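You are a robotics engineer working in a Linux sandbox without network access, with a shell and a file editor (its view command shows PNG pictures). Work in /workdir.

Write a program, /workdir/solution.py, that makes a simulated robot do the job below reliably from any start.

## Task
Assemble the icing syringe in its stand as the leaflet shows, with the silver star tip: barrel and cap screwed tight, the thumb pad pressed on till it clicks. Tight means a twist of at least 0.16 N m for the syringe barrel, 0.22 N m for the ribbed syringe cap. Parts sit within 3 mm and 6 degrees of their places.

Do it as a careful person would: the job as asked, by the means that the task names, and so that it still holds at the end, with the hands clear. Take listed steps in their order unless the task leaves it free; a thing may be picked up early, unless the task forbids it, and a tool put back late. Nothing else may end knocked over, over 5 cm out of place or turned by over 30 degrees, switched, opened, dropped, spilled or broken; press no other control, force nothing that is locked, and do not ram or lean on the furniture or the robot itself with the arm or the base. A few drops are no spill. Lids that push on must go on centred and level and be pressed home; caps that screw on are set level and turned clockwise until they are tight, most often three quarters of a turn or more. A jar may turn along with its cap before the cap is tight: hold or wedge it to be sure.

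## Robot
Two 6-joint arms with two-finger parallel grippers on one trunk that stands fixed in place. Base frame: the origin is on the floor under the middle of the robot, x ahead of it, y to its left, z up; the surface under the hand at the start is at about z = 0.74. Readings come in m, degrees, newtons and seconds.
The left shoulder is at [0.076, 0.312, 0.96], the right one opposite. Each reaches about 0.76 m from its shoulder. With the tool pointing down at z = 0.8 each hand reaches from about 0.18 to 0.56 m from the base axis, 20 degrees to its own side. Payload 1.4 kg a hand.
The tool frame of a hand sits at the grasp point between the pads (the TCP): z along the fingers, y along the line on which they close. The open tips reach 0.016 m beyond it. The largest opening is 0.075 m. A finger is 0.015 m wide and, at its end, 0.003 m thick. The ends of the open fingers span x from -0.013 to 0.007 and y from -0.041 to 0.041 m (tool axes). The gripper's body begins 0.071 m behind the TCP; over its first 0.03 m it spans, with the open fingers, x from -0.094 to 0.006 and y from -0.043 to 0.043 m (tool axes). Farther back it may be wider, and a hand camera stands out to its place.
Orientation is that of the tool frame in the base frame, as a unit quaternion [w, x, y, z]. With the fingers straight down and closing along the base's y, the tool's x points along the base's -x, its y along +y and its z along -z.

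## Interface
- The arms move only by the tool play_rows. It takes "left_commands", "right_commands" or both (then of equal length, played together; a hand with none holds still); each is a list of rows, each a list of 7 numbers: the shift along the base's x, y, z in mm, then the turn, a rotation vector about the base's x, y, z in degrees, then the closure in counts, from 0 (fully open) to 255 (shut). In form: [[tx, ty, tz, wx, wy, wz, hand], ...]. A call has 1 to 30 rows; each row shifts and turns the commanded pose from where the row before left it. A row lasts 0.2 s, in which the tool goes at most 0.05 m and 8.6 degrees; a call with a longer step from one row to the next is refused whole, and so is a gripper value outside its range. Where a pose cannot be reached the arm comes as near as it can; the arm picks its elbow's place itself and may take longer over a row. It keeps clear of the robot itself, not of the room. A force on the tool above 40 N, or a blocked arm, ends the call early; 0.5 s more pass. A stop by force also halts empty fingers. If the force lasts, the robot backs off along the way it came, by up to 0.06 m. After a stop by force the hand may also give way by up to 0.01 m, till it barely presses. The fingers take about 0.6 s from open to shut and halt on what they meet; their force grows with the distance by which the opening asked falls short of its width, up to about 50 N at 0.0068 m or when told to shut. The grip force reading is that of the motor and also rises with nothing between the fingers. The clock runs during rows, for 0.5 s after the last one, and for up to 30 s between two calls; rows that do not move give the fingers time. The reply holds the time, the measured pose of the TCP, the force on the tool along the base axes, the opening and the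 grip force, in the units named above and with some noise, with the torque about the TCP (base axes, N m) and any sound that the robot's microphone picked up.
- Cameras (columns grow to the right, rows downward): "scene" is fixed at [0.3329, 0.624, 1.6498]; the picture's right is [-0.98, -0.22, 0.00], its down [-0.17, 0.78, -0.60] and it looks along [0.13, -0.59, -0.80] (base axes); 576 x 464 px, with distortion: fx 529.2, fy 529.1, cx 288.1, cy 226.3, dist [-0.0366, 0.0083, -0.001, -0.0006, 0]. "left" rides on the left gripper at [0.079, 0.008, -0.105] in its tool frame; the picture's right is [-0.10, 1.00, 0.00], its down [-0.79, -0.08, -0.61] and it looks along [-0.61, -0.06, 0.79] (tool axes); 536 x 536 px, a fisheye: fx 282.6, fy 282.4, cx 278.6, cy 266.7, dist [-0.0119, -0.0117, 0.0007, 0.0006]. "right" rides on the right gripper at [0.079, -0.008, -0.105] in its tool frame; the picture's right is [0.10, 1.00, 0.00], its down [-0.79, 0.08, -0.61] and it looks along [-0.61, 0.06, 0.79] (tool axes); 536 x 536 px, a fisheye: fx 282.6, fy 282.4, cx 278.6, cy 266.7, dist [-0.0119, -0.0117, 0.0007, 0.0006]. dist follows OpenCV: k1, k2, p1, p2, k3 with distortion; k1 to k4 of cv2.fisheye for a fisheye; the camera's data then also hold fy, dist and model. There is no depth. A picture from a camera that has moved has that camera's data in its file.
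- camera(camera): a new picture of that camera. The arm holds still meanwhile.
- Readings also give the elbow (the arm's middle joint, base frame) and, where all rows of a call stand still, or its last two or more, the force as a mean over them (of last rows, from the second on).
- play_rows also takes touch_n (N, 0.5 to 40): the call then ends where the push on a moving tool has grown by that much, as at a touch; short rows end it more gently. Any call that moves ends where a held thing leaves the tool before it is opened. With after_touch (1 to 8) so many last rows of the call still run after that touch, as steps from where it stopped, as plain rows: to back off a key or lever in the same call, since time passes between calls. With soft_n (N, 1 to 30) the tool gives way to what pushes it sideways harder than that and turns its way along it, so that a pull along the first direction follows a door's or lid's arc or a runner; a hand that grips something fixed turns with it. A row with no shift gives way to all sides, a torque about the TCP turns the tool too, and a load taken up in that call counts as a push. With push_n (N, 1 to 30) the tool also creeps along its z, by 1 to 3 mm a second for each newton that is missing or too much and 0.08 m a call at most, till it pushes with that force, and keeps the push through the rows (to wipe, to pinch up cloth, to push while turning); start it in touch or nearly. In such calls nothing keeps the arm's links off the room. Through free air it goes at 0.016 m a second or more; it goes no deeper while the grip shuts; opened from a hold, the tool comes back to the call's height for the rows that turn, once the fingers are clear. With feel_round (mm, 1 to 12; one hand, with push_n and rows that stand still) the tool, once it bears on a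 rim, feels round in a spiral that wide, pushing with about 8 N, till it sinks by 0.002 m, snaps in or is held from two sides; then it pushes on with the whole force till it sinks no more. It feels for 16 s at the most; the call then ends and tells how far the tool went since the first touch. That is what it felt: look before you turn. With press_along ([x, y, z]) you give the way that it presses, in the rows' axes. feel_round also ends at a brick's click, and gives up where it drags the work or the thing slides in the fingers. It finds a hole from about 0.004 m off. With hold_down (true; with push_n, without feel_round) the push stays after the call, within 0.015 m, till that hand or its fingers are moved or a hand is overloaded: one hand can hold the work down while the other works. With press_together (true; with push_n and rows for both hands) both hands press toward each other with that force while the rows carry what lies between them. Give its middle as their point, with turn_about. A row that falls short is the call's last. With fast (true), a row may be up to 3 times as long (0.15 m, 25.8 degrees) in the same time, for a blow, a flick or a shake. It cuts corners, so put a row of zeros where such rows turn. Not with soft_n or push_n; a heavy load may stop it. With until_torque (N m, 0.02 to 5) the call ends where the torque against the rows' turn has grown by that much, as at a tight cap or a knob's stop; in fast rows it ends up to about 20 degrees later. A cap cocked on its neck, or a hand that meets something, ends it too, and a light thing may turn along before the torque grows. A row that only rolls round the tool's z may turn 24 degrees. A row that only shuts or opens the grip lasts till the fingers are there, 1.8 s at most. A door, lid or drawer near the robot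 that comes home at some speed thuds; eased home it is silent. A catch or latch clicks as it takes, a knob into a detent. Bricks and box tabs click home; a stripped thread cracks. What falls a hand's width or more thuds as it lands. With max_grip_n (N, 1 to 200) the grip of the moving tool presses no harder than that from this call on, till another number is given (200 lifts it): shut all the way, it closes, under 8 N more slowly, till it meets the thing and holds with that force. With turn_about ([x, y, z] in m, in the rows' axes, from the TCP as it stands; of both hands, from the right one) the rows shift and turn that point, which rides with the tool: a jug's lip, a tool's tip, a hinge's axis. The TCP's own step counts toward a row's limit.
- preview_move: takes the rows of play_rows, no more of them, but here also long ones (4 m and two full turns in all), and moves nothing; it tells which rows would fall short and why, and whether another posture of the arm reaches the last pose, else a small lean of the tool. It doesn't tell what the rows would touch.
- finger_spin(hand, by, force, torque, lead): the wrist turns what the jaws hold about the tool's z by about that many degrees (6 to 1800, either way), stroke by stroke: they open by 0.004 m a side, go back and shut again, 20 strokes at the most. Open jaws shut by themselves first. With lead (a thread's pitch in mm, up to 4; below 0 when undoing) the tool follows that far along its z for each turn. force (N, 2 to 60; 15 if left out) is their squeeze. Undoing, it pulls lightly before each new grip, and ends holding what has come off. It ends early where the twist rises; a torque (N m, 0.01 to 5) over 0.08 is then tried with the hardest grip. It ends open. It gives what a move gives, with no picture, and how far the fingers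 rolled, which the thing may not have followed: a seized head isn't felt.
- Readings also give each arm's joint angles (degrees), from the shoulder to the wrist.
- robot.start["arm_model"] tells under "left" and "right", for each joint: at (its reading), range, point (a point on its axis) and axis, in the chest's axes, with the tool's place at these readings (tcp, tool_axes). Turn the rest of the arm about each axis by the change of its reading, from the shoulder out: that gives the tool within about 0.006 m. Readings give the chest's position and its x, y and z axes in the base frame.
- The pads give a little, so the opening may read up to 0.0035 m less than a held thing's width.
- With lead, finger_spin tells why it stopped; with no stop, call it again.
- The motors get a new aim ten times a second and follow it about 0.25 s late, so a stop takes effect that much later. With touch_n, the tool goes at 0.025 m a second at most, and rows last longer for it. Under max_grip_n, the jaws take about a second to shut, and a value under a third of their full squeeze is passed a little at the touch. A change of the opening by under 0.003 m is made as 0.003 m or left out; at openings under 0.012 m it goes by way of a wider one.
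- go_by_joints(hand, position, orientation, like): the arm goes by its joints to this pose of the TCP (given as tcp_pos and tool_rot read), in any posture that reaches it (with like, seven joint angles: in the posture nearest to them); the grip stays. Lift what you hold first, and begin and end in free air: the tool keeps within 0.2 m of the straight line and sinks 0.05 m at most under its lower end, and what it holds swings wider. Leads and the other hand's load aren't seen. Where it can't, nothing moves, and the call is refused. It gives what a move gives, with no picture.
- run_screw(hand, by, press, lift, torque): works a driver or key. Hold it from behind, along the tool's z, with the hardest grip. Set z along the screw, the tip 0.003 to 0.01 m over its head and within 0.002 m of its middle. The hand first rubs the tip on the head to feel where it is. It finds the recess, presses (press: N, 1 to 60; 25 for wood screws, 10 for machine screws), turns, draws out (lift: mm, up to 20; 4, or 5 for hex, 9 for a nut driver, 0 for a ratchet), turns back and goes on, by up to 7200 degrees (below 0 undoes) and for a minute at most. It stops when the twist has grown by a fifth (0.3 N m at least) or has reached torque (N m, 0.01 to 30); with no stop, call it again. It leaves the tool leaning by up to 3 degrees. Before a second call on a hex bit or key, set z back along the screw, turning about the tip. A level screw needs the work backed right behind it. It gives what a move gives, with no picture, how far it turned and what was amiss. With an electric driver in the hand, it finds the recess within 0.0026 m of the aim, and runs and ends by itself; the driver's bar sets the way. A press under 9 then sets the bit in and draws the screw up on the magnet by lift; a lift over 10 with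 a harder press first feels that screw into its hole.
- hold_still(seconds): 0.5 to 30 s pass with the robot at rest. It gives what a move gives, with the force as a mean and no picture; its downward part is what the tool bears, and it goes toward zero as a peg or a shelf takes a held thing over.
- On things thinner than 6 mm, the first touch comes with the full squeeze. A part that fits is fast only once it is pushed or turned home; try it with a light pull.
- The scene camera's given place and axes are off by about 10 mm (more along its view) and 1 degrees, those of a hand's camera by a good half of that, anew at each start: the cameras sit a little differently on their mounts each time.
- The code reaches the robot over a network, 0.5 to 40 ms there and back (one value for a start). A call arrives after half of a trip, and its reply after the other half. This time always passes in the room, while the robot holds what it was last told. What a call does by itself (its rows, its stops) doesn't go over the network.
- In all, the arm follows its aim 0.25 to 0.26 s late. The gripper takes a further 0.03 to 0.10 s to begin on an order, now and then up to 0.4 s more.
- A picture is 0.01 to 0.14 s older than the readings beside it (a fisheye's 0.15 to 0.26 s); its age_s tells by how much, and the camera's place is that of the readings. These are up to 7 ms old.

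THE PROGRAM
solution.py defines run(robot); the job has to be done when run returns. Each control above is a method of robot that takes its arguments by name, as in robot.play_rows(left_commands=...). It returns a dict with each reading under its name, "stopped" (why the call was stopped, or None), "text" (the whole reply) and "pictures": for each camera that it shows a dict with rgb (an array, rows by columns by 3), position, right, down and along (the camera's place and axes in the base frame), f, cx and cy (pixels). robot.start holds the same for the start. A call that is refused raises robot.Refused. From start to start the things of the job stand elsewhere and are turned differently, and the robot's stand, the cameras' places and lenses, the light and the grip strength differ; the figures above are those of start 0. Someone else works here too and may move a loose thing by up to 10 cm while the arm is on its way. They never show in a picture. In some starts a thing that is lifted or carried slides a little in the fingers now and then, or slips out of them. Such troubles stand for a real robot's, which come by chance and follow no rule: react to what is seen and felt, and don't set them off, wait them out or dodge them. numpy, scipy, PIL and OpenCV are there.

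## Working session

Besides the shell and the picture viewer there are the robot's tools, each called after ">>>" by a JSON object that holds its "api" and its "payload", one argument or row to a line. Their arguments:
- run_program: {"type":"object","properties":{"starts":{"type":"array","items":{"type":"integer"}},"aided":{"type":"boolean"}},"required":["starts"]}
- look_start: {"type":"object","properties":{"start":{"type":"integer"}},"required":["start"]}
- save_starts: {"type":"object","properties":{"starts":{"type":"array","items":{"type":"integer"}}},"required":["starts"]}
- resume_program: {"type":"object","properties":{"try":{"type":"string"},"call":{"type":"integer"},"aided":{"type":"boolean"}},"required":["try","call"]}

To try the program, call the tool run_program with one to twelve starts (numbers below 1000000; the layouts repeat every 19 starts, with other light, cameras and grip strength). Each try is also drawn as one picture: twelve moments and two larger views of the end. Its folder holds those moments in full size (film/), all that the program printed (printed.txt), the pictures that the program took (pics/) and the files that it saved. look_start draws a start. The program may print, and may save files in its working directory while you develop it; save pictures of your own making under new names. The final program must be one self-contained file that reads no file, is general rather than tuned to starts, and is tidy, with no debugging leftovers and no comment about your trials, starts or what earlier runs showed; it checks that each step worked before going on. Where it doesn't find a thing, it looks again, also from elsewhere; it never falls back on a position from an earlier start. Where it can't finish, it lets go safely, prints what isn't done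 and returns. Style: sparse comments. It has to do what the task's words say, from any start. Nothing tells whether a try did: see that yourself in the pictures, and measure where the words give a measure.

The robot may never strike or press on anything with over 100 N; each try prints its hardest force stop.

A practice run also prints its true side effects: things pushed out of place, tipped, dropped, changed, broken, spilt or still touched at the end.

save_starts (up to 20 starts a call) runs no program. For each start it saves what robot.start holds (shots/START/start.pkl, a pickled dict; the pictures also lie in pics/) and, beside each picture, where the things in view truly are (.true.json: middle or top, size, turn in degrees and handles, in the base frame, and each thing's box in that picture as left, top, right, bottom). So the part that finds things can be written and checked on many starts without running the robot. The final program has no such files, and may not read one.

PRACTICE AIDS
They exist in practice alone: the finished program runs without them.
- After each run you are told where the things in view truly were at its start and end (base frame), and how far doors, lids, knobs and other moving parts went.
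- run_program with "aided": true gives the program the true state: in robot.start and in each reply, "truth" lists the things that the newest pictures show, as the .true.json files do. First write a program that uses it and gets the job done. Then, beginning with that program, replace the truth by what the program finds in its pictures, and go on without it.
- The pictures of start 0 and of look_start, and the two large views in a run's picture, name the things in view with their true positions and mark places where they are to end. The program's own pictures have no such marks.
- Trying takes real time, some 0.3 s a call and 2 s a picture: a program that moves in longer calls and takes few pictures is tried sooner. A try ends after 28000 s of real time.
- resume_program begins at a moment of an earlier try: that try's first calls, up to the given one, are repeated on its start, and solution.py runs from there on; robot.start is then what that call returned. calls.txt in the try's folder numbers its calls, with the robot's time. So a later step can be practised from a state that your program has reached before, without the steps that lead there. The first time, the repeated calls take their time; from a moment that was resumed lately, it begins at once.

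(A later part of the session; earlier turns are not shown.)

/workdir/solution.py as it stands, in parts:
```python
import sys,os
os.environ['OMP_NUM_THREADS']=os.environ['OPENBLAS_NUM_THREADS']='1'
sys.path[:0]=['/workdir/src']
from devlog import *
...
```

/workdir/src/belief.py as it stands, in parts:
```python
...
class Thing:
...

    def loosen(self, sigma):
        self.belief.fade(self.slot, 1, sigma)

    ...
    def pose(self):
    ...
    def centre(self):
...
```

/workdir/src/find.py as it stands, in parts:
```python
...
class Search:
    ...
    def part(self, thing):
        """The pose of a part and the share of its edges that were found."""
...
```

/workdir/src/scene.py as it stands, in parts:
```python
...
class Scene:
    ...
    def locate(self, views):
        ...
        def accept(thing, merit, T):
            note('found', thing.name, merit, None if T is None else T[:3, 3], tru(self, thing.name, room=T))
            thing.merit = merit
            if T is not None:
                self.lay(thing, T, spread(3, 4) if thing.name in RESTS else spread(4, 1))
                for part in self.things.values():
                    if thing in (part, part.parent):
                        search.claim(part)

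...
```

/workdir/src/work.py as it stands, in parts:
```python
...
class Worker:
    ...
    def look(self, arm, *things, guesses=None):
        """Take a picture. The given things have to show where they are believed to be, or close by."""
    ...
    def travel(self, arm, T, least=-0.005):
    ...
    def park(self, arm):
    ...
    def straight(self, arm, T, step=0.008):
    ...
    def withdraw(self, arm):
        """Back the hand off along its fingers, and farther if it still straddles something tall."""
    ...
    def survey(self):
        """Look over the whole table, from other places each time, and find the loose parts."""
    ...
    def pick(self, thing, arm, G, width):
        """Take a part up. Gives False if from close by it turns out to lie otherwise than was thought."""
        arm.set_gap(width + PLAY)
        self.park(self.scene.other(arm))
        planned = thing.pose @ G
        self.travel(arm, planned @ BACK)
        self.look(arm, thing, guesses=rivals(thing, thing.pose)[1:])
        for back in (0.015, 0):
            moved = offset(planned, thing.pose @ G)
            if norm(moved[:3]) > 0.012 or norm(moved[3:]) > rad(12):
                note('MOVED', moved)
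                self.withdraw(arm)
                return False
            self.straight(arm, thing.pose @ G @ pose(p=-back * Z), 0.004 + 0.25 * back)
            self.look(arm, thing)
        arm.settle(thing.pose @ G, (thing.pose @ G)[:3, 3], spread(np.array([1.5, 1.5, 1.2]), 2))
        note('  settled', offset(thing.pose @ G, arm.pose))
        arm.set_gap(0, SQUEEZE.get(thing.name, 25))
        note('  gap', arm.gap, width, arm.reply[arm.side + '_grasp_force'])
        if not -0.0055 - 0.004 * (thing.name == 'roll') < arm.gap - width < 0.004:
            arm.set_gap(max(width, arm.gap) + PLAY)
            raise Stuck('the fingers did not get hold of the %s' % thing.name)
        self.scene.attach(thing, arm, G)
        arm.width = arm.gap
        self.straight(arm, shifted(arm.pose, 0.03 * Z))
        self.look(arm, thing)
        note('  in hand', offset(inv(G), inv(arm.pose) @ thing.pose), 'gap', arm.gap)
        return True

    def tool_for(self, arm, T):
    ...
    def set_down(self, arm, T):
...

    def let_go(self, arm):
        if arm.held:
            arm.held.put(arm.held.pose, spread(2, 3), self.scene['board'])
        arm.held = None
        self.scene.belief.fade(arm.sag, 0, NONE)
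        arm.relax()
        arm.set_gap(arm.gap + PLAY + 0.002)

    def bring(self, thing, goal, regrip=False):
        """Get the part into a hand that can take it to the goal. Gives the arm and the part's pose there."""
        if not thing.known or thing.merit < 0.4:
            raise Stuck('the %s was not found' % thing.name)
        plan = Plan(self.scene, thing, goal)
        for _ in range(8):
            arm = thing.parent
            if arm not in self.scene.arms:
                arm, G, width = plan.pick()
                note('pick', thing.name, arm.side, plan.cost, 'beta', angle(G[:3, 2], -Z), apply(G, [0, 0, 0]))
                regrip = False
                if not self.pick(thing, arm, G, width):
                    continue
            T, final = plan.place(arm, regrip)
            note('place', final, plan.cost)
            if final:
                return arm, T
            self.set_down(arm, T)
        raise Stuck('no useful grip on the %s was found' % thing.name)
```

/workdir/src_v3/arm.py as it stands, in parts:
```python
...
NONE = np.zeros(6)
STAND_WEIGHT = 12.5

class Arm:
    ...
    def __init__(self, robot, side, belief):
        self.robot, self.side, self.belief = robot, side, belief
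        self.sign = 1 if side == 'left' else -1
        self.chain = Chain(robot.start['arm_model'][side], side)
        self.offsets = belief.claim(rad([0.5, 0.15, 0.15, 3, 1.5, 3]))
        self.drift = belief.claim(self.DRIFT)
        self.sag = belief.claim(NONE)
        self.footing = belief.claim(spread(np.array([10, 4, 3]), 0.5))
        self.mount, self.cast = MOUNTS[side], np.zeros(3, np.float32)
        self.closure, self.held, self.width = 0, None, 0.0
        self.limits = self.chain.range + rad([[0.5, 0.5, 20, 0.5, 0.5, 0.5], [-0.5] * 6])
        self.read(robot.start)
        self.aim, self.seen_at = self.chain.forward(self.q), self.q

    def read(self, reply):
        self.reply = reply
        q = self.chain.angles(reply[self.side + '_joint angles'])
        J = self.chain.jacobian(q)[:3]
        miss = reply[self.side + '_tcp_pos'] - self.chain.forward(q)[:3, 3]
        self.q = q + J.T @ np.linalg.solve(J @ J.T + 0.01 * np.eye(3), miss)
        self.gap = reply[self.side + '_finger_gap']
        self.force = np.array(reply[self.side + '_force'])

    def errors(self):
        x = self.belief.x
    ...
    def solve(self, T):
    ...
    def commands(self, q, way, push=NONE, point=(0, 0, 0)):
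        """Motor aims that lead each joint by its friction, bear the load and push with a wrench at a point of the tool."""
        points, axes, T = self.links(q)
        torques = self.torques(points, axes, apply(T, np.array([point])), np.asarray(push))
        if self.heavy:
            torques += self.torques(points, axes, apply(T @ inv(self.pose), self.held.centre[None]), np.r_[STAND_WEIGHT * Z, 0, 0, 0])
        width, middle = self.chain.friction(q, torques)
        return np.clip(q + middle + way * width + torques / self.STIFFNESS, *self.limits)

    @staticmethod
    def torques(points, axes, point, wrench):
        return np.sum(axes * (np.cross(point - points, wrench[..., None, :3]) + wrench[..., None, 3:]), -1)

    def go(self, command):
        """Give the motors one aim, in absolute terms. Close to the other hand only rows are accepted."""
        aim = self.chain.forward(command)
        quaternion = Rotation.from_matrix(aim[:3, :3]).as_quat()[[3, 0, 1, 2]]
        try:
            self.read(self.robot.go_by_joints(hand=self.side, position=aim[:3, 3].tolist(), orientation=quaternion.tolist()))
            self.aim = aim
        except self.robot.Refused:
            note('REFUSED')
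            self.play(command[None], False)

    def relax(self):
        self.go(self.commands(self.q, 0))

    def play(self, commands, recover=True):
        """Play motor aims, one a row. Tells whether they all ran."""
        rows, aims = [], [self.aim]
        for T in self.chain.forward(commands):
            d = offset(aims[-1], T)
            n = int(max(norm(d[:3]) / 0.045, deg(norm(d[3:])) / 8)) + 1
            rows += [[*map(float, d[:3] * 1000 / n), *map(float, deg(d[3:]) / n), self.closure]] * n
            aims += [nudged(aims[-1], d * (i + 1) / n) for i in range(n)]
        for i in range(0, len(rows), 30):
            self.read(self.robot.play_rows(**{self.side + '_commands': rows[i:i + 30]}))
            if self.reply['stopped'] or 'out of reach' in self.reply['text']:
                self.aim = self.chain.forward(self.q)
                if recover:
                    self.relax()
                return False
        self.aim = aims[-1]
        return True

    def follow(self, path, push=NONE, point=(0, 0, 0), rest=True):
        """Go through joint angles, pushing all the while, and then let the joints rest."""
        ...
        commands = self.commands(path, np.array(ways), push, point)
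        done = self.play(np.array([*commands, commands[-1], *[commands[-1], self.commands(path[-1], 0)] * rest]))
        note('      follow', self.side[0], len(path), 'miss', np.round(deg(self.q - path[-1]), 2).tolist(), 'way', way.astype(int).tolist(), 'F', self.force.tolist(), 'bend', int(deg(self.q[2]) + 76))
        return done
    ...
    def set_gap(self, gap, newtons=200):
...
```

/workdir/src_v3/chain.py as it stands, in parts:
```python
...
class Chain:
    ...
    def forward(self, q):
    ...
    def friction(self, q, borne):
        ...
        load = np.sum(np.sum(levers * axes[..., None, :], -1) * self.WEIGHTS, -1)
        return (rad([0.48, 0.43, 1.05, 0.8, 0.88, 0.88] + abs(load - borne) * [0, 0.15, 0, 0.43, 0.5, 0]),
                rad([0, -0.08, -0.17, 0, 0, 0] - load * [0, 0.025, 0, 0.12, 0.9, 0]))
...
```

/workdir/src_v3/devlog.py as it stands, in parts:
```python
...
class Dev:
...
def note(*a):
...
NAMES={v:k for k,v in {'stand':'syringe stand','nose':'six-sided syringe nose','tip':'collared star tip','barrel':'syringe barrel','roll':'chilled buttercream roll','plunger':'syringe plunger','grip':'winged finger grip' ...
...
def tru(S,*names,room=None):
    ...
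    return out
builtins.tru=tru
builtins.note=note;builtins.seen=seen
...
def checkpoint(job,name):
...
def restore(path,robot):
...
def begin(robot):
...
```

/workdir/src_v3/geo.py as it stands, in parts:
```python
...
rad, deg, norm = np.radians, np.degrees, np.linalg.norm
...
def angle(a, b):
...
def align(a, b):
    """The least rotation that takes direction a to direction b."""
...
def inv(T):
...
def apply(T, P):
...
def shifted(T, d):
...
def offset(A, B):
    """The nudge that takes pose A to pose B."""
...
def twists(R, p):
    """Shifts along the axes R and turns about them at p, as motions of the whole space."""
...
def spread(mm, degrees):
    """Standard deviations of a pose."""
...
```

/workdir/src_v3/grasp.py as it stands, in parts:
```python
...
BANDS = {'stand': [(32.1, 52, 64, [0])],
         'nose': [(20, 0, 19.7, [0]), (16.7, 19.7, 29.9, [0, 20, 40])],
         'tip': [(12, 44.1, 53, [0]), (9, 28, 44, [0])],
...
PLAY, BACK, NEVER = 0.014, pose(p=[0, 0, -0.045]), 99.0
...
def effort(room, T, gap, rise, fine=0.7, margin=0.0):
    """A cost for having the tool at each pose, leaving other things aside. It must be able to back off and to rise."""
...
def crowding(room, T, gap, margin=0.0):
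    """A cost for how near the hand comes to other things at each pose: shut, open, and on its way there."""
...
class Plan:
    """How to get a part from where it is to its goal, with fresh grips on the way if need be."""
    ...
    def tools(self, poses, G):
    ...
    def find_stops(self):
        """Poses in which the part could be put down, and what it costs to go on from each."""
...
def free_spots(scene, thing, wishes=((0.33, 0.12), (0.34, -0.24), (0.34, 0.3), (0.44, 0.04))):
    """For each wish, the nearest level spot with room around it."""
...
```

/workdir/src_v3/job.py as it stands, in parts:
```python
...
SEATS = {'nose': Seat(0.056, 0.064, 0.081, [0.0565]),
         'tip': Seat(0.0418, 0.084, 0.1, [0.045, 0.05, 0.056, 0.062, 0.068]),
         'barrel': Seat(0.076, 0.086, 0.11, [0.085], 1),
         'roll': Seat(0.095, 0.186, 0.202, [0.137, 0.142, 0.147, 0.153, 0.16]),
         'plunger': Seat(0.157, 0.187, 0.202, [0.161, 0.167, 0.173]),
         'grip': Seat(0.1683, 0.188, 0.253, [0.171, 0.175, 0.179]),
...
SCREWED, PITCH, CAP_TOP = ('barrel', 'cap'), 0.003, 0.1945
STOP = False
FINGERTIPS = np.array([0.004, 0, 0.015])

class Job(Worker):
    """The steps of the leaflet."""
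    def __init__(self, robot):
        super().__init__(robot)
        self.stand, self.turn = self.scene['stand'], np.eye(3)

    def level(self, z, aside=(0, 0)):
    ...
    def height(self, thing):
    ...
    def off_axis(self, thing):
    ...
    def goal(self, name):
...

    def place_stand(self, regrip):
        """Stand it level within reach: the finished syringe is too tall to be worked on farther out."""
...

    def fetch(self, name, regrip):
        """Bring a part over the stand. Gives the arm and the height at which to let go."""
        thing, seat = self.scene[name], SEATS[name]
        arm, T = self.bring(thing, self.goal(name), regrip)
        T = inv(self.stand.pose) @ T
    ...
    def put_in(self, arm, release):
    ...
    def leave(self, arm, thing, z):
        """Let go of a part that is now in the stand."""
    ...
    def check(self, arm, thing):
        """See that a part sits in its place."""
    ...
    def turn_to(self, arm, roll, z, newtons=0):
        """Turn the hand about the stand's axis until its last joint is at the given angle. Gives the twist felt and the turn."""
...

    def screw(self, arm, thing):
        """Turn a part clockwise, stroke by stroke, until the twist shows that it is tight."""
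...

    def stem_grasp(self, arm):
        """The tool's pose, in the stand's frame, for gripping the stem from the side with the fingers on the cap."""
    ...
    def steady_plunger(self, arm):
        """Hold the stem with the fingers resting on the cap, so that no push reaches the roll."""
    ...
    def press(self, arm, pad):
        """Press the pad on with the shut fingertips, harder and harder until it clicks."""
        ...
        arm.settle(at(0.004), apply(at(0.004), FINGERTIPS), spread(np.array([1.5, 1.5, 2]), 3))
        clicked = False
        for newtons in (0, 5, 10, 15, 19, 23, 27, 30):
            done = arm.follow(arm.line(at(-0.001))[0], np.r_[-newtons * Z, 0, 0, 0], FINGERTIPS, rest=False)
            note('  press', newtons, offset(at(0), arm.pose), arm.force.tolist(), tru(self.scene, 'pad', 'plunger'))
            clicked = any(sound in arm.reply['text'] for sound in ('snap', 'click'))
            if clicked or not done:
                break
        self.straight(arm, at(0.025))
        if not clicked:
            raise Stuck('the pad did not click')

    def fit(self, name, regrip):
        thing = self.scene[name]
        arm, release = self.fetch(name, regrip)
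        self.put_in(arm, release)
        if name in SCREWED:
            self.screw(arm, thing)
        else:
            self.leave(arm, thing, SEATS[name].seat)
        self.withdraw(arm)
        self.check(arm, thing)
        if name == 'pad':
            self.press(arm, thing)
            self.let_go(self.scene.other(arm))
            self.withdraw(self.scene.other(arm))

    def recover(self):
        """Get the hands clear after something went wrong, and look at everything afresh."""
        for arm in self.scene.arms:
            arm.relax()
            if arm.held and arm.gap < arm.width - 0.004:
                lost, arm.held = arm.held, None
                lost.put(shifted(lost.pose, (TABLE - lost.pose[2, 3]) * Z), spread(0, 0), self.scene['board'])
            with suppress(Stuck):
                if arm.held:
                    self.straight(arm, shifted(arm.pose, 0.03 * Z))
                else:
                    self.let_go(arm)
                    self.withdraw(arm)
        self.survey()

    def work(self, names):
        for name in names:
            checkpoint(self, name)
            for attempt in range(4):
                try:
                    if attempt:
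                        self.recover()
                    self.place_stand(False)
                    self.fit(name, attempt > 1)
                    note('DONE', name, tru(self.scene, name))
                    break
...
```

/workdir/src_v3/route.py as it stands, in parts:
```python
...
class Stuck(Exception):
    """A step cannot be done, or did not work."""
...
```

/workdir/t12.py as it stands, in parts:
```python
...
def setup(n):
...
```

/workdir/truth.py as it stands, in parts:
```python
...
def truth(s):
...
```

```bash
cd /workdir; (python t12.py 0 1 2 3 4 5 6 7 8 9 > /tmp/t10a.txt &  python t12.py 10 11 12 13 14 15 16 17 18 > /tmp/t10b.txt; wait); cat /tmp/t10a.txt /tmp/t10b.txt | cut -c1-260
```

```text
 0 (0.28 -0.04) |sta L0.8 b24 l24>24 |nos L1.1 b0 l0>0 |tip L1.4 b12 l12>12+11 |bar L2.7 b60 l30>60 R0.4 b0 l0>0 |rol L1.5 b24 l24>24+16 |plu R0.9 b36 l36>36 |gri R2.5 b12 l12>12+4 |cap R1.8 b0 l3>0 |pad R6.6 b132 l50>36 R2.3 b48 l48>48 35s
 1 (0.28 -0.04) |sta L0.9 b24 l24>24 |nos L3.2 b0 l1>0 |tip L1.4 b12 l13>12+11 |bar L5.0 b96 l6>6 L2.5 b60 l30>60 R0.4 b0 l0>0 |rol L1.6 b24 l25>24+16 |plu R0.7 b24 l24>24 |gri R2.0 b24 l24>24+4 |cap R1.9 b0 l2>0 |pad R1.8 b36 l35>36 33s
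 2 (0.28 -0.04) |sta R0.9 b24 l24>24 |nos L2.3 b12 l12>12 |tip L1.5 b12 l12>12+11 |bar L2.7 b48 l42>48 L0.6 b0 l0>0 |rol L1.5 b24 l24>24+16 |plu R2.2 b60 l39>60 |gri R1.7 b24 l24>24+4 |cap R4.0 b36 l26>36 R1.6 b0 l0>0 |pad R1.7 b24 l23>24 32s
 3 (0.28 -0.04) |sta L1.0 b36 l36>36 |nos L2.2 b12 l13>12 |tip L1.2 b12 l11>12+11 |bar L5.3 b108 l18>18 L2.6 b60 l33>60 R0.4 b0 l0>0 |rol L1.5 b24 l24>24+16 |plu R5.1 b120 l48>21 L1.9 b84 l15>84 |gri R1.6 b12 l12>12+4 |cap R1.9 b0 l2>0 |pad R1.8 b36 l35>36 35s
 4 (0.28 -0.04) |sta R0.8 b24 l24>24 |nos R1.4 b0 l1>0 |tip L1.7 b36 l33>36+11 |bar L3.5 b84 l31>84 R0.4 b0 l0>0 |rol L1.6 b24 l24>24+16 |plu R0.7 b24 l24>24 |gri R1.6 b12 l12>12+4 |cap R3.9 b36 l34>36 R1.6 b0 l0>0 |pad R1.7 b24 l24>24 36s
 5 (0.28 -0.04) |sta R1.4 b36 l35>36 |nos L1.5 b0 l1>0 |tip L1.4 b24 l24>24+11 |bar L5.1 b96 l13>6 L2.4 b60 l30>60 R0.4 b0 l0>0 |rol L1.6 b36 l36>36+10 |plu R0.8 b36 l36>36 |gri R1.6 b12 l12>12+4 |cap R2.5 b0 l2>0 |pad R1.7 b24 l23>24 37s
 6 (0.32 -0.08) |sta R0.7 b24 l24>24 |nos L1.4 b0 l17>0 |tip L1.5 b24 l24>24+11 |bar L3.5 b72 l31>72 R0.4 b0 l0>0 |rol L1.6 b36 l37>36+10 |plu R1.0 b36 l36>36 |gri R1.7 b12 l31>12+4 |cap R2.4 b0 l2>0 |pad R2.5 b36 l39>36 30s
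 7 (0.28 -0.04) |sta L1.4 b48 l40>48 |nos L1.0 b0 l16>0 |tip L1.2 b12 l11>12+11 |bar L2.8 b72 l32>72 R0.4 b0 l0>0 |rol L2.2 b132 l42>48+10 |plu R2.5 b84 l25>84 |gri R1.7 b12 l12>12+4 |cap R1.7 b0 l2>0 |pad R1.8 b24 l20>24 33s
 8 (0.28 -0.04) |sta L1.0 b36 l36>36 |nos L2.4 b12 l12>12 |tip L1.3 b12 l12>12+11 |bar L4.7 b84 l31>84 R0.4 b0 l0>0 |rol L1.6 b24 l25>24+16 |plu R0.8 b36 l37>36 |gri R1.7 b12 l13>12+4 |cap R3.8 b36 l34>36 R1.6 b0 l0>0 |pad R1.7 b24 l23>24 32s
 9 (0.28 -0.04) |sta L0.9 b24 l24>24 |nos L1.0 b0 l17>0 |tip L1.3 b12 l13>12+11 |bar L3.0 b48 l36>48 L0.5 b0 l0>0 |rol L1.6 b36 l36>36+10 |plu R0.7 b24 l24>24 |gri R1.6 b12 l13>12+4 |cap R3.9 b36 l16>36 R1.6 b0 l0>0 |pad R1.7 b24 l25>24 34s
10 (0.32 -0.08) |sta L0.8 b36 l36>36 |nos L1.4 b0 l15>0 |tip L1.9 b36 l33>36+11 |bar L3.1 b48 l42>48 R0.8 b0 l0>0 |rol L1.7 b36 l37>36+10 |plu R0.8 b24 l24>24 |gri R1.8 b24 l24>24+4 |cap R1.6 b0 l14>0 |pad R3.6 b60 l25>60 30s
11 (0.28 -0.04) |sta R1.2 b36 l36>36 |nos L1.2 b0 l1>0 |tip L1.5 b12 l12>12+11 |bar L2.9 b48 l44>48 L0.6 b0 l0>0 |rol L1.6 b24 l24>24+16 |plu R0.8 b36 l36>36 |gri R1.7 b12 l26>12+4 |cap R2.1 b0 l2>0 |pad R1.7 b24 l23>24 34s
12 (0.28 -0.04) |sta R0.7 b24 l24>24 |nos STUCK!!! |tip L6.3 b120 l37>38 L3.0 b84 l2>84+11 |bar L2.7 b48 l42>48 L0.6 b0 l0>0 |rol L1.6 b24 l25>24+16 |plu R5.2 b132 l34>33 R1.9 b72 l27>72 |gri R1.7 b12 l12>12+4 |cap R1.9 b0 l2>0 |pad R1.7 b24 l24>24 34s
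13 (0.28 -0.04) |sta L0.7 b24 l24>24 |nos L2.1 b0 l0>0 |tip L5.3 b120 l36>38 L2.1 b48 l34>48+11 |bar L2.9 b48 l42>48 L0.6 b0 l0>0 |rol L1.5 b24 l25>24+16 |plu L2.3 b60 l39>60+6 |gri R1.9 b24 l16>24+4 |cap R1.9 b0 l2>0 |pad R1.9 b24 l23>24 33s
14 (0.28 -0.04) |sta L1.0 b36 l36>36 |nos L1.1 b0 l19>0 |tip L1.4 b12 l12>12+11 |bar L3.5 b84 l27>84 R0.4 b0 l0>0 |rol L2.3 b132 l43>48+10 |plu R0.7 b24 l24>24 |gri R1.7 b12 l12>12+4 |cap R1.8 b0 l2>0 |pad R1.8 b24 l23>24 36s
15 (0.28 -0.04) |sta L0.8 b24 l24>24 |nos L1.1 b0 l21>0 |tip L2.1 b48 l35>48+11 |bar L2.8 b48 l42>48 L0.6 b0 l0>0 |rol L2.2 b120 l30>60+16 |plu R0.9 b36 l36>36 |gri R1.6 b12 l12>12+4 |cap R2.3 b0 l2>0 |pad R1.9 b36 l33>36 35s
16 (0.28 -0.04) |sta R1.6 b48 l40>48 |nos L1.3 b0 l0>0 |tip L2.0 b48 l36>48+11 |bar L3.6 b60 l31>60 L0.6 b0 l0>0 |rol L1.5 b24 l24>24+16 |plu L0.9 b36 l37>36 |gri R1.5 b12 l12>12+4 |cap R2.0 b0 l2>0 |pad R1.7 b24 l28>24 34s
17 (0.28 -0.04) |sta L1.2 b36 l29>36 |nos L1.2 b0 l1>0 |tip L1.2 b12 l11>12+11 |bar L2.8 b72 l28>72 R0.4 b0 l0>0 |rol L2.2 b132 l42>48+10 |plu R0.7 b24 l24>24 |gri R1.6 b12 l13>12+4 |cap R1.9 b0 l2>0 |pad R1.6 b24 l23>24 33s
18 (0.28 -0.04) |sta R0.8 b24 l24>24 |nos STUCK!!! |tip L1.3 b12 l12>12+11 |bar L2.9 b48 l42>48 L0.6 b0 l0>0 |rol L1.6 b24 l25>24+16 |plu R0.7 b24 l24>24 |gri R1.6 b12 l13>12+4 |cap R1.7 b0 l2>0 |pad R1.9 b36 l36>36 32s
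```

```bash
cd /workdir && cat > t15.py <<'E'
from t12 import *
for n in map(int,sys.argv[2:]):
    J,S=setup(n);k=sys.argv[1]
    S['stand'].put(J.goal('stand').poses[0,0],spread(0,0))
    t=S[k];print(n,'centre',t.centre.round(3),'axis',t.pose[:3,2].round(2),'yaw',deg(np.arctan2(t.pose[1,0],t.pose[0,0])).round(),'board',S['board'].centre.round(3))
    print('  near',[(o.name,(o.centre-t.centre).round(3).tolist()) for o in S.things.values() if o is not t and norm((o.centre-t.centre)[:2])<.13])
    P=Plan(S,t,J.goal(k));P.find_stops()
    T=P.tools(t.pose,P.G)[0]
    for arm,room in P.rooms.items():
        gap=np.broadcast_to(P.width[:,None]+PLAY,T.shape[:2]);e=effort(room,T,gap,.03);ok=e<NEVER
        sl=arm.solve(T)[1];sl2=arm.solve(shifted(T,.03*Z))[1]
        c=crowding(room,T[ok],gap[ok]) if ok.any() else np.zeros(0)
        v=np.broadcast_to(P.value[arm][:,None],ok.shape)[ok]
        print('  ',arm.side,'slack>2',(sl>2).sum(),'max',sl.max().round(1),'effort ok',ok.sum(),'uncrowded',(c<NEVER).sum(),'onward',((c<NEVER)&(v<NEVER)).sum(),'betas',sorted(set(np.broadcast_to(angle(P.G[:,:3,2],-Z)[:,None],ok.shape)[ok].round().astype(int).tolist())),'valued betas',sorted(set(angle(P.G[:,:3,2],-Z)[P.value[arm]<NEVER].round().astype(int).tolist())))
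E
python t15.py nose 12 18
```

```text
12 centre [ 0.557 -0.043  0.765] axis [-0.01  0.01  1.  ] yaw 42.0 board [ 0.522 -0.1    0.745]
  near [('table', [0.049, -0.057, -0.04]), ('board', [-0.035, -0.057, -0.02])]
   left slack>2 0 max -13.4 effort ok 0 uncrowded 0 onward 0 betas [] valued betas [0, 12, 24]
   right slack>2 0 max 1.5 effort ok 0 uncrowded 0 onward 0 betas [] valued betas [0, 12, 24]
18 centre [0.587 0.155 0.764] axis [ 0. -0.  1.] yaw -6.0 board [ 0.522 -0.1    0.745]
  near [('block', [-0.065, -0.046, 0.004]), ('plain tip', [-0.065, -0.018, 0.033]), ('barrel', [-0.081, 0.044, 0.009]), ('roll', [-0.045, 0.121, 0.017])]
   left slack>2 2 max 3.9 effort ok 1 uncrowded 0 onward 0 betas [12] valued betas [0, 12, 24]
   right slack>2 0 max -37.4 effort ok 0 uncrowded 0 onward 0 betas [] valued betas [0, 12, 24]
```

```bash
cd /workdir && python - <<'E'
def sub(f,a,b):
    s=open(f).read();assert s.count(a)==1,(f,a,s.count(a));open(f,'w').write(s.replace(a,b))
def between(f,a,b,new):
    s=open(f).read();i=s.index(a);j=s.index(b,i) if b else len(s);open(f,'w').write(s[:i]+new+s[j:])
sub('src/grasp.py',"'nose': [(20, 0, 19.7, [0]),","'nose': [(20, 0, 19.7, [30]),")
# arm
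sub('src/arm.py',"STAND_WEIGHT = 12.5","STAND_WEIGHT = 14")
sub('src/chain.py',"""        return (rad([0.48, 0.43, 1.05, 0.8, 0.88, 0.88] + abs(load - borne) * [0, 0.15, 0, 0.43, 0.5, 0]),""",
"""        return (rad([0.48, 0.43, 0.55, 0.8, 0.88, 0.88] + abs(load - borne) * [0, 0.15, 0.15, 0.43, 0.5, 0]),""")
between('src/arm.py','    def go(self','    def relax','''    def go(self, command):
        """Give the motors one aim, in absolute terms. Close to the other hand only rows are accepted."""
        aim = self.chain.forward(command)
        quaternion = Rotation.from_matrix(aim[:3, :3]).as_quat()[[3, 0, 1, 2]]
        try:
            self.read(self.robot.go_by_joints(hand=self.side, position=aim[:3, 3].tolist(), orientation=quaternion.tolist()))
        except self.robot.Refused:
            note('REFUSED')
            return self.play(command[None])
        self.aim = self.chain.forward(self.q) if self.reply['stopped'] else aim
        return not self.reply['stopped']

''')
sub('src/arm.py',"def play(self, commands, recover=True):","def play(self, commands):")
sub('src/arm.py',"""                if recover:
                    self.relax()
""","")
sub('src/arm.py',"""        done = self.play(np.array([*commands, commands[-1], *[commands[-1], self.commands(path[-1], 0)] * rest]))
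""","""        if self.heavy:
            # Rows would count the long lead of the motors as a blocked arm.
            done = all(map(self.go, commands[(len(path) - 1) % 2::2]))
        else:
            done = self.play(np.array([*commands, commands[-1], *[commands[-1], self.commands(path[-1], 0)] * rest]))
        record(self, path, commands, ways, push, rest, done)
        if not done:
            self.relax()
""")
sub('src/arm.py',"""        self.force = np.array(reply[self.side + '_force'])
""","""        self.force = np.array(reply[self.side + '_force'])
        self.clicked |= any(sound in reply.get('text', '') for sound in ('snap', 'click'))
""")
sub('src/arm.py',"self.closure, self.held, self.width = 0, None, 0.0","self.closure, self.held, self.width, self.clicked = 0, None, 0.0, False")
sub('src/devlog.py',"builtins.tru=tru","""def record(arm,path,commands,ways,push,rest,done):
    if Dev.out: pickle.dump((arm.side,path[-1],commands[-1],ways[-1],push,rest,done,arm.heavy,arm.q,len(path),Dev.calls),open('follow.pkl','ab'))
builtins.record=record
builtins.tru=tru""")
sub('src/belief.py','''    def loosen(self''','''    def forget(self):
        self.base = self.parent = None

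    def loosen(self''')
# worker
sub('src/work.py',"""        self.straight(arm, shifted(arm.pose, 0.03 * Z))
        self.look(arm, thing)
        note('  in hand', offset(inv(G), inv(arm.pose) @ thing.pose), 'gap', arm.gap)
        return True
""","""        rested = thing.centre[2]
        for _ in range(3):
            self.straight(arm, shifted(arm.pose, 0.03 * Z))
            self.look(arm, thing)
            note('  in hand', offset(inv(G), inv(arm.pose) @ thing.pose), 'gap', arm.gap, 'up', thing.centre[2] - rested)
            if thing.centre[2] > rested + 0.02:
                return True
        raise Stuck('the %s does not come up' % thing.name)
""")
sub('src/work.py','''    def let_go(self, arm):''','''    def put_away(self, arm):
        """Lay what the hand holds on the nearest free spot."""
        thing = arm.held
        spot, = free_spots(self.scene, thing, [thing.centre[:2]])
        self.set_down(arm, shifted(thing.pose, spot - [*thing.centre[:2], apply(thing.pose, thing.shape.P)[:, 2].min()]))

    def let_go(self, arm):''')
# job
sub('src/job.py',"""        self.stand, self.turn = self.scene['stand'], np.eye(3)
""","""        self.stand, self.site, self.turn = self.scene['stand'], None, np.eye(3)
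""")
between('src/job.py','    def place_stand','    def fetch','''    def place_stand(self):
        """Stand it level within reach: the finished syringe is too tall to be worked on farther out."""
        for _ in range(4):
            if (self.site is not None and self.stand.parent is self.scene['board']
                    and angle(self.stand.pose[:3, 2], Z) < 3 and norm(self.stand.pose[:3, 3] - self.site) < 0.025):
                return
            arm, T = self.bring(self.require(self.stand), self.goal('stand'))
            self.site = T[:3, 3]
            self.set_down(arm, T)
        raise Stuck('the stand does not stay where it is put')

''')
sub('src/job.py',"arm, T = self.bring(thing, self.goal(name), regrip)","arm, T = self.bring(self.require(thing), self.goal(name), regrip)")
sub('src/work.py',"""        if not thing.known or thing.merit < 0.4:
            raise Stuck('the %s was not found' % thing.name)
""","")
sub('src/work.py',"""    def bring(self""","""    @staticmethod
    def require(thing):
        if not thing.known:
            raise Stuck('the %s was not found' % thing.name)
        return thing

    def bring(self""")
sub('src/scene.py',"""            thing.merit = merit
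            if T is not None:
""","""            thing.merit = merit
            if merit < 0.45:
                thing.forget()
            else:
""")
between('src/job.py','    def screw(self','    def stem_grasp','''    def stroke(self, arm, seat):
        """Turn clockwise as far as the wrist goes, following the thread down. Tells whether the part got tight."""
        while arm.q[5] > rad(-100):
            twist, by = self.turn_to(arm, max(arm.q[5] - rad(30), rad(-108)), self.top - self.sunk(seat), 2.5)
            self.turns, self.twists = self.turns - by / 2 / np.pi, self.twists + [twist]
            note('  turned', self.turns, twist, offset(self.stand.pose @ self.hold, arm.pose), tru(self.scene, 'barrel' if seat.seat < 0.1 else 'cap'))
            if twist > max(0.45, np.median(self.twists) + 0.33):
                return True
        return False

    def sunk(self, seat):
        return min(PITCH * self.turns, seat.releases[0] - seat.seat)

    def start_thread(self, arm):
        """Give the held part a first turn, and see that this has drawn it onto the axis."""
        thing, seat, roll = arm.held, SEATS[arm.held.name], arm.q[5]
        self.hold = inv(self.stand.pose) @ self.tool_for(arm, self.level(seat.releases[0]))
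        self.driver, self.top, self.turns, self.twists = arm, self.hold[2, 3], 0, []
        self.stroke(arm, seat)
        arm.relax()
        self.look(arm, thing)
        note('THREAD', offset(self.level(seat.releases[0]), thing.pose), tru(self.scene, thing.name))
        if self.off_axis(thing) > 0.004 or self.height(thing) > seat.releases[0] + 0.003:
            self.turn_to(arm, roll, self.top + 0.001)
            raise Stuck('the %s does not take the thread' % thing.name)

    def screw(self, thing):
        """Turn a part on, stroke by stroke, until the twist shows that it is tight."""
        arm, seat, tight = self.driver, SEATS[thing.name], False
        while not tight:
            if self.turns > 5.5:
                raise Stuck('the %s does not get tight' % thing.name)
            self.hold = pose(align(self.hold[:3, 2], -Z) @ self.hold[:3, :3], self.hold[2, 3] * Z)
            if norm(offset(arm.pose, self.stand.pose @ self.hold)[:3]) > 0.015:
                arm.set_gap(arm.width + PLAY)
                self.travel(arm, self.stand.pose @ self.hold @ BACK)
                self.look(arm, self.stand)
                self.straight(arm, self.stand.pose @ self.hold, 0.005)
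            self.turn_to(arm, rad(108), self.hold[2, 3])
            self.look(arm, self.stand)
            note('  regrip', offset(self.stand.pose @ self.hold, arm.pose), tru(self.scene, thing.name))
            arm.set_gap(0, 20 if self.turns < 3.4 else 35)
            if abs(arm.gap - 2 * thing.shape.box[1, 0]) > 0.007:
                raise Stuck('the fingers did not get hold of the %s' % thing.name)
            tight = self.stroke(arm, seat)
            self.leave(arm, thing, seat.seat if tight else seat.releases[0] - self.sunk(seat))
        note('TIGHT', thing.name, self.turns, self.twists[-1], np.median(self.twists))

''')
sub('src/job.py',"""        clicked = False
        for newtons""","""        for newtons""")
sub('src/job.py',"""            clicked = any(sound in arm.reply['text'] for sound in ('snap', 'click'))
            if clicked or not done:
                break
        self.straight(arm, at(0.025))
        if not clicked:
            raise Stuck('the pad did not click')
""","""            if arm.clicked or not done:
                break
        self.straight(arm, at(0.025))
        if not arm.clicked:
            raise Stuck('the pad did not click')
""")
between('src/job.py','    def fit(self',None,'''    def fit(self, name, regrip):
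        """Do one step of the leaflet, or what is left of it."""
        thing, (left, right) = self.scene[name], self.scene.arms
        if thing.parent is not self.stand:
            right.clicked = False
            arm, release = self.fetch(name, regrip)
            self.put_in(arm, release)
            if name in SCREWED:
                self.start_thread(arm)
            self.leave(arm, thing, release - self.sunk(SEATS[name]) if name in SCREWED else SEATS[name].seat)
            self.fitter = arm
        elif name == 'pad' and not right.clicked:
            self.steady_plunger(left)
        if name in SCREWED:
            self.screw(thing)
        if norm(self.fitter.pose[:2, 3] - self.stand.pose[:2, 3]) < 0.03:
            self.withdraw(self.fitter)
        self.check(self.fitter, thing)
        if name == 'pad':
            if not right.clicked:
                self.press(right, thing)
            self.let_go(left)
            self.withdraw(left)

    def clear_hands(self):
        """Get the hands away from the work, keeping hold of any loose part."""
        for arm in self.scene.arms[::-1]:
            arm.relax()
            if arm.held and arm.gap < arm.width - 0.004:
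                arm.held.forget()
                arm.held = None
            with suppress(Stuck):
                if arm.held:
                    self.straight(arm, shifted(arm.pose, 0.03 * Z))
                else:
                    self.let_go(arm)
                    self.withdraw(arm)

    def do(self, name):
        """Try a step until it is done, looking at everything afresh after each mishap."""
        for attempt in range(ATTEMPTS):
            try:
                if attempt or not self.surveys:
                    self.survey()
                self.place_stand()
                return self.fit(name, attempt % 3 == 2)
            except Stuck as trouble:
                note('STUCK', trouble)
                if STOP: raise
                self.clear_hands()
                if attempt == ATTEMPTS - 1:
                    raise

    def finish(self):
        for arm in self.scene.arms:
            with suppress(Stuck):
                if arm.held:
                    self.put_away(arm)
            with suppress(Stuck):
                self.park(arm)


def run(robot):
    job, to_do = Job(robot), list(SEATS)
    try:
        while to_do:
            job.do(to_do[0])
            to_do.pop(0)
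    except Stuck as trouble:
        print('Not done: %s (%s).' % (', '.join(to_do), trouble))
    job.finish()
''')
sub('src/job.py',"STOP = False\n","ATTEMPTS = 6\nSTOP = False\n")
E
sed -i 's/self.driver, self.top, self.turns, self.twists = arm, /self.top, self.turns, self.twists = /; s/arm, seat, tight = self.driver,/arm, seat, tight = self.fitter,/' src/job.py
cat > sol_dev.py <<'E'
import sys,os
os.environ['OMP_NUM_THREADS']=os.environ['OPENBLAS_NUM_THREADS']='1'
sys.path[:0]=['/workdir/src']
from devlog import *
from job import *
import job
FROM=None;UPTO='pad'
def run(robot):
    robot=begin(robot);names=list(SEATS)
    if FROM: w=restore('/workdir/runs/%s/ck_%s.pkl'%FROM,robot);names=names[names.index(FROM[1]):]
    else: w=Dev.job=Job(robot)
    try:
        for n in names[:names.index(UPTO)+1]:
            checkpoint(w,n);w.do(n);note('DONE',n,tru(w.scene,n))
    except Stuck as e: print('NOT DONE',n,e);note('GAVE UP',n,e)
    w.finish();print(final(w))
E
cat >> src/devlog.py <<'E'
def final(w):
    Dev.truth.update({NAMES.get(t['name'],t['name']):t for t in getattr(Dev,'last',{}).get('truth') or []})
    if 'stand' not in Dev.truth: return ''
    o=np.array(Dev.truth['stand']['centre'])-[0,0,.032];want=dict(nose=71,tip=68,barrel=132,roll=126,plunger=199,grip=173,cap=186,pad=243)
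    bad=['%s%s'%(n,np.round((Dev.truth[n]['centre']-o)*1000-[0,0,z])) for n,z in want.items() if n in Dev.truth and np.linalg.norm((Dev.truth[n]['centre']-o)*1000-[0,0,z])>2.3]
    s='ALL IN PLACE' if not bad else 'OFF: '+' '.join(bad);note(s);return s
E
cp sol_dev.py solution.py; (python t12.py 12 0 2 3 > /tmp/t10a.txt &  python t12.py 18 1 5 8 > /tmp/t10b.txt; wait); cat /tmp/t10a.txt /tmp/t10b.txt | cut -c1-90; python -m pyflakes src/job.py 2>/dev/null | grep -v "may be undefined" | head
```

```text
12 (0.28 -0.04) |sta R0.7 b24 l24>24 |nos R2.4 b24 l25>24 |tip L6.3 b120 l37>38 L3.0 b84 l
 0 (0.28 -0.04) |sta L0.8 b24 l24>24 |nos L1.1 b0 l0>0 |tip L1.4 b12 l12>12+11 |bar L2.7 b
 2 (0.28 -0.04) |sta R0.9 b24 l24>24 |nos L2.3 b12 l12>12 |tip L1.5 b12 l12>12+11 |bar L2.
 3 (0.28 -0.04) |sta L1.0 b36 l36>36 |nos L2.2 b12 l13>12 |tip L1.2 b12 l11>12+11 |bar L5.
18 (0.28 -0.04) |sta R0.8 b24 l24>24 |nos L2.9 b24 l24>24 |tip L1.3 b12 l12>12+11 |bar L2.
 1 (0.28 -0.04) |sta L0.9 b24 l24>24 |nos L2.8 b24 l23>24 |tip L1.4 b12 l13>12+11 |bar L5.
 5 (0.28 -0.04) |sta R1.4 b36 l35>36 |nos L1.5 b0 l1>0 |tip L1.4 b24 l24>24+11 |bar L5.1 b
 8 (0.28 -0.04) |sta L1.0 b36 l36>36 |nos L2.4 b12 l12>12 |tip L1.3 b12 l12>12+11 |bar L4.
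```

>>> {"api": "run_program", "payload": {
  "starts": [0,3,7,9,12,14],
  "aided": true
}}

```text
start 0: the program ran to its end; ended at 914 s after 540 calls; force stops 0; side effects: none; picture: runs/042_start0/film.png
truly, at the start (base frame, m): syringe stand middle [0.522, 0.05, 0.782], turned -90.0 degrees; six-sided syringe nose middle [0.465, 0.177, 0.765], turned 93.0 degrees; collared star tip middle [0.477, 0.259, 0.776], turned -77.0 degrees; chilled buttercream roll middle [0.458, 0.329, 0.781], turned 102.0 degrees; syringe plunger middle [0.573, -0.052, 0.792], turned 80.0 degrees; winged finger grip middle [0.579, -0.148, 0.754], turned -88.0 degrees; syringe barrel middle [0.555, 0.341, 0.772], turned 132.0 degrees; ribbed syringe cap middle [0.494, -0.171, 0.758], turned -167.0 degrees; thumb pad middle [0.632, -0.308, 0.75], turned 34.0 degrees; collared plain tip middle [0.522, 0.287, 0.781], turned -90.0 degrees
truly, at the end (base frame, m): syringe stand middle [0.272, -0.033, 0.772], turned -121.0 degrees; six-sided syringe nose middle [0.272, -0.033, 0.811], turned -122.0 degrees; collared star tip middle [0.272, -0.033, 0.808], turned -138.0 degrees; chilled buttercream roll middle [0.271, -0.032, 0.866], turned 46.0 degrees; syringe plunger middle [0.272, -0.033, 0.939], turned 94.0 degrees; winged finger grip middle [0.272, -0.033, 0.913], turned 180.0 degrees; syringe barrel middle [0.272, -0.033, 0.872], turned -174.0 degrees; ribbed syringe cap middle [0.494, -0.171, 0.758], turned -167.0 degrees; thumb pad middle [0.632, -0.308, 0.75], turned 34.0 degrees; collared plain tip middle [0.522, 0.287, 0.78], turned -90.0 degrees
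NOT DONE cap there is no way to take the cap
OFF: cap[ 222. -138. -168.] pad[ 360. -275. -233.]

start 3: the program ran to its end; ended at 943 s after 493 calls; force stops 0; side effects: syringe barrel is still touched; picture: runs/042_start3/film.png
truly, at the start (base frame, m): syringe stand middle [0.546, 0.006, 0.782], turned 11.0 degrees; six-sided syringe nose middle [0.568, 0.138, 0.765], turned 51.0 degrees; collared star tip middle [0.439, 0.16, 0.766], turned 114.0 degrees; chilled buttercream roll middle [0.458, 0.353, 0.781], turned -37.0 degrees; syringe plunger middle [0.637, -0.107, 0.766], turned 111.0 degrees; winged finger grip middle [0.461, -0.224, 0.754], turned -59.0 degrees; syringe barrel middle [0.545, 0.291, 0.772], turned 47.0 degrees; ribbed syringe cap middle [0.516, -0.333, 0.758], turned 118.0 degrees; thumb pad middle [0.59, -0.323, 0.76], turned 154.0 degrees; syringe parts board middle [0.522, 0.0, 0.763], turned -90.0 degrees; collared plain tip middle [0.522, 0.237, 0.781], turned -90.0 degrees
truly, at the end (base frame, m): syringe stand middle [0.259, -0.045, 0.772], turned 60.0 degrees; six-sided syringe nose middle [0.257, -0.045, 0.817], turned 1.0 degrees; collared star tip middle [0.257, -0.045, 0.816], turned 79.0 degrees; chilled buttercream roll middle [0.458, 0.353, 0.781], turned -37.0 degrees; syringe plunger middle [0.637, -0.107, 0.766], turned 111.0 degrees; winged finger grip middle [0.461, -0.224, 0.754], turned -59.0 degrees; syringe barrel middle [0.206, -0.047, 0.85], turned 104.0 degrees; ribbed syringe cap middle [0.516, -0.333, 0.758], turned 118.0 degrees; thumb pad middle [0.59, -0.323, 0.76], turned 154.0 degrees; collared plain tip middle [0.522, 0.237, 0.78], turned -90.0 degrees
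NOT DONE barrel the fingers did not get hold of the barrel
OFF: nose[-2.  0.  6.] tip[-2.  0.  8.] barrel[-53.  -2. -22.] roll[199. 398. -85.] plunger[ 378.  -62. -173.] grip[ 202. -179. -159.] cap[ 257. -288. -168.] pad[ 331. -278. -223.]

start 7: the program ran to its end; ended at 1531 s after 799 calls; force stops 0; side effects: none; picture: runs/042_start7/film.png
truly, at the start (base frame, m): syringe stand middle [0.558, 0.001, 0.78], turned -100.0 degrees; six-sided syringe nose middle [0.383, 0.22, 0.76], turned -3.0 degrees; collared star tip middle [0.395, 0.327, 0.766], turned 176.0 degrees; chilled buttercream roll middle [0.589, 0.387, 0.756], turned 90.0 degrees; syringe plunger middle [0.6, -0.282, 0.773], turned -157.0 degrees; winged finger grip middle [0.491, -0.194, 0.754], turned -31.0 degrees; syringe barrel middle [0.467, 0.417, 0.769], turned 130.0 degrees; ribbed syringe cap middle [0.472, -0.3, 0.758], turned -90.0 degrees; thumb pad middle [0.478, -0.411, 0.751], turned 11.0 degrees; collared plain tip middle [0.472, 0.237, 0.781], turned -90.0 degrees; syringe parts board middle [0.472, 0.0, 0.763], turned -90.0 degrees
truly, at the end (base frame, m): syringe stand middle [0.274, -0.043, 0.772], turned -64.0 degrees; six-sided syringe nose middle [0.274, -0.043, 0.811], turned 55.0 degrees; collared star tip middle [0.274, -0.043, 0.808], turned 124.0 degrees; chilled buttercream roll middle [0.226, -0.158, 0.756], turned 160.0 degrees; syringe plunger middle [0.274, -0.043, 0.877], turned -84.0 degrees; winged finger grip middle [0.274, -0.044, 0.913], turned -38.0 degrees; syringe barrel middle [0.274, -0.043, 0.872], turned 108.0 degrees; ribbed syringe cap middle [0.274, -0.043, 0.926], turned -151.0 degrees; thumb pad middle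 [0.27, -0.423, 0.75], turned 88.0 degrees; collared plain tip middle [0.472, 0.237, 0.781], turned -90.0 degrees
truly, parts that move: low turntable platter turns from 0 (shut) to 360 (open) degrees: -0 at the start, -0 to -0 on the way, -0 at the end
NOT DONE pad the fingers did not get hold of the stem
OFF: roll[ -48. -115. -110.] plunger[  0.   0. -62.] pad[  -4. -380. -233.]

start 9: the program ran to its end; ended at 918 s after 545 calls; force stops 0; side effects: none; picture: runs/042_start9/film.png
truly, at the start (base frame, m): syringe stand middle [0.533, 0.055, 0.782], turned -15.0 degrees; six-sided syringe nose middle [0.386, 0.197, 0.761], turned 3.0 degrees; collared star tip middle [0.421, 0.306, 0.776], turned -140.0 degrees; chilled buttercream roll middle [0.552, 0.464, 0.771], turned 88.0 degrees; syringe plunger middle [0.472, -0.065, 0.792], turned -90.0 degrees; winged finger grip middle [0.415, -0.206, 0.754], turned -63.0 degrees; syringe barrel middle [0.553, 0.392, 0.77], turned -1.0 degrees; ribbed syringe cap middle [0.551, -0.293, 0.756], turned -79.0 degrees; thumb pad middle [0.411, -0.099, 0.76], turned -68.0 degrees; collared plain tip middle [0.472, 0.287, 0.781], turned -90.0 degrees
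truly, at the end (base frame, m): syringe stand middle [0.269, -0.034, 0.772], turned -68.0 degrees; six-sided syringe nose middle [0.269, -0.034, 0.811], turned 51.0 degrees; collared star tip middle [0.269, -0.035, 0.808], turned 166.0 degrees; chilled buttercream roll middle [0.27, -0.035, 0.866], turned 16.0 degrees; syringe plunger middle [0.269, -0.034, 0.939], turned -65.0 degrees; winged finger grip middle [0.269, -0.034, 0.913], turned -76.0 degrees; syringe barrel middle [0.269, -0.034, 0.872], turned 158.0 degrees; ribbed syringe cap middle [0.269, -0.034, 0.926], turned -148.0 degrees; thumb pad middle [0.269, -0.034, 0.983], turned -10.0 degrees; collared plain tip middle [0.472, 0.287, 0.78], turned -90.0 degrees
ALL IN PLACE

start 12: the program ran to its end; ended at 1030 s after 580 calls; force stops 0; side effects: none; picture: runs/042_start12/film.png
truly, at the start (base frame, m): syringe stand middle [0.504, -0.154, 0.782], turned 101.0 degrees; six-sided syringe nose middle [0.557, -0.043, 0.765], turned -77.0 degrees; collared star tip middle [0.619, 0.094, 0.749], turned 89.0 degrees; chilled buttercream roll middle [0.543, 0.235, 0.781], turned 118.0 degrees; syringe plunger middle [0.637, -0.417, 0.751], turned 97.0 degrees; winged finger grip middle [0.522, -0.303, 0.754], turned -30.0 degrees; syringe barrel middle [0.469, 0.21, 0.772], turned -97.0 degrees; ribbed syringe cap middle [0.522, -0.4, 0.758], turned -90.0 degrees; thumb pad middle [0.435, -0.405, 0.75], turned 54.0 degrees; collared plain tip middle [0.522, 0.137, 0.781], turned -90.0 degrees
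truly, at the end (base frame, m): syringe stand middle [0.273, -0.05, 0.772], turned 135.0 degrees; six-sided syringe nose middle [0.273, -0.05, 0.811], turned -106.0 degrees; collared star tip middle [0.272, -0.05, 0.808], turned 22.0 degrees; chilled buttercream roll middle [0.272, -0.05, 0.866], turned 75.0 degrees; syringe plunger middle [0.273, -0.05, 0.939], turned -41.0 degrees; winged finger grip middle [0.272, -0.05, 0.913], turned 16.0 degrees; syringe barrel middle [0.273, -0.05, 0.872], turned 97.0 degrees; ribbed syringe cap middle [0.522, -0.4, 0.758], turned -90.0 degrees; thumb pad middle [0.435, -0.405, 0.75], turned 54.0 degrees; collared plain tip middle [0.523, 0.137, 0.781], turned -92.0 degrees
NOT DONE cap there is no way to take the cap
OFF: cap[ 249. -350. -168.] pad[ 162. -355. -233.]

start 14: the program ran to its end; ended at 911 s after 565 calls; force stops 0; side effects: none; picture: runs/042_start14/film.png
truly, at the start (base frame, m): syringe stand middle [0.533, 0.01, 0.782], turned -1.0 degrees; six-sided syringe nose middle [0.438, 0.228, 0.761], turned 60.0 degrees; collared star tip middle [0.482, 0.143, 0.776], turned -132.0 degrees; chilled buttercream roll middle [0.63, 0.347, 0.756], turned 91.0 degrees; syringe plunger middle [0.499, -0.12, 0.792], turned 22.0 degrees; winged finger grip middle [0.522, -0.203, 0.754], turned -30.0 degrees; syringe barrel middle [0.487, 0.379, 0.772], turned -46.0 degrees; ribbed syringe cap middle [0.514, -0.322, 0.758], turned 139.0 degrees; thumb pad middle [0.563, -0.396, 0.76], turned 170.0 degrees; collared plain tip middle [0.522, 0.237, 0.781], turned -90.0 degrees; syringe parts board middle [0.522, 0.0, 0.763], turned -90.0 degrees
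truly, at the end (base frame, m): syringe stand middle [0.284, -0.031, 0.772], turned -46.0 degrees; six-sided syringe nose middle [0.284, -0.031, 0.811], turned 73.0 degrees; collared star tip middle [0.284, -0.031, 0.808], turned 135.0 degrees; chilled buttercream roll middle [0.284, -0.031, 0.866], turned -129.0 degrees; syringe plunger middle [0.284, -0.031, 0.939], turned 52.0 degrees; winged finger grip middle [0.284, -0.031, 0.913], turned 29.0 degrees; syringe barrel middle [0.284, -0.031, 0.872], turned -160.0 degrees; ribbed syringe cap middle [0.284, -0.031, 0.926], turned 177.0 degrees; thumb pad middle [0.284, -0.031, 0.983], turned -71.0 degrees; collared plain tip middle [0.522, 0.237, 0.78], turned -90.0 degrees
ALL IN PLACE
```

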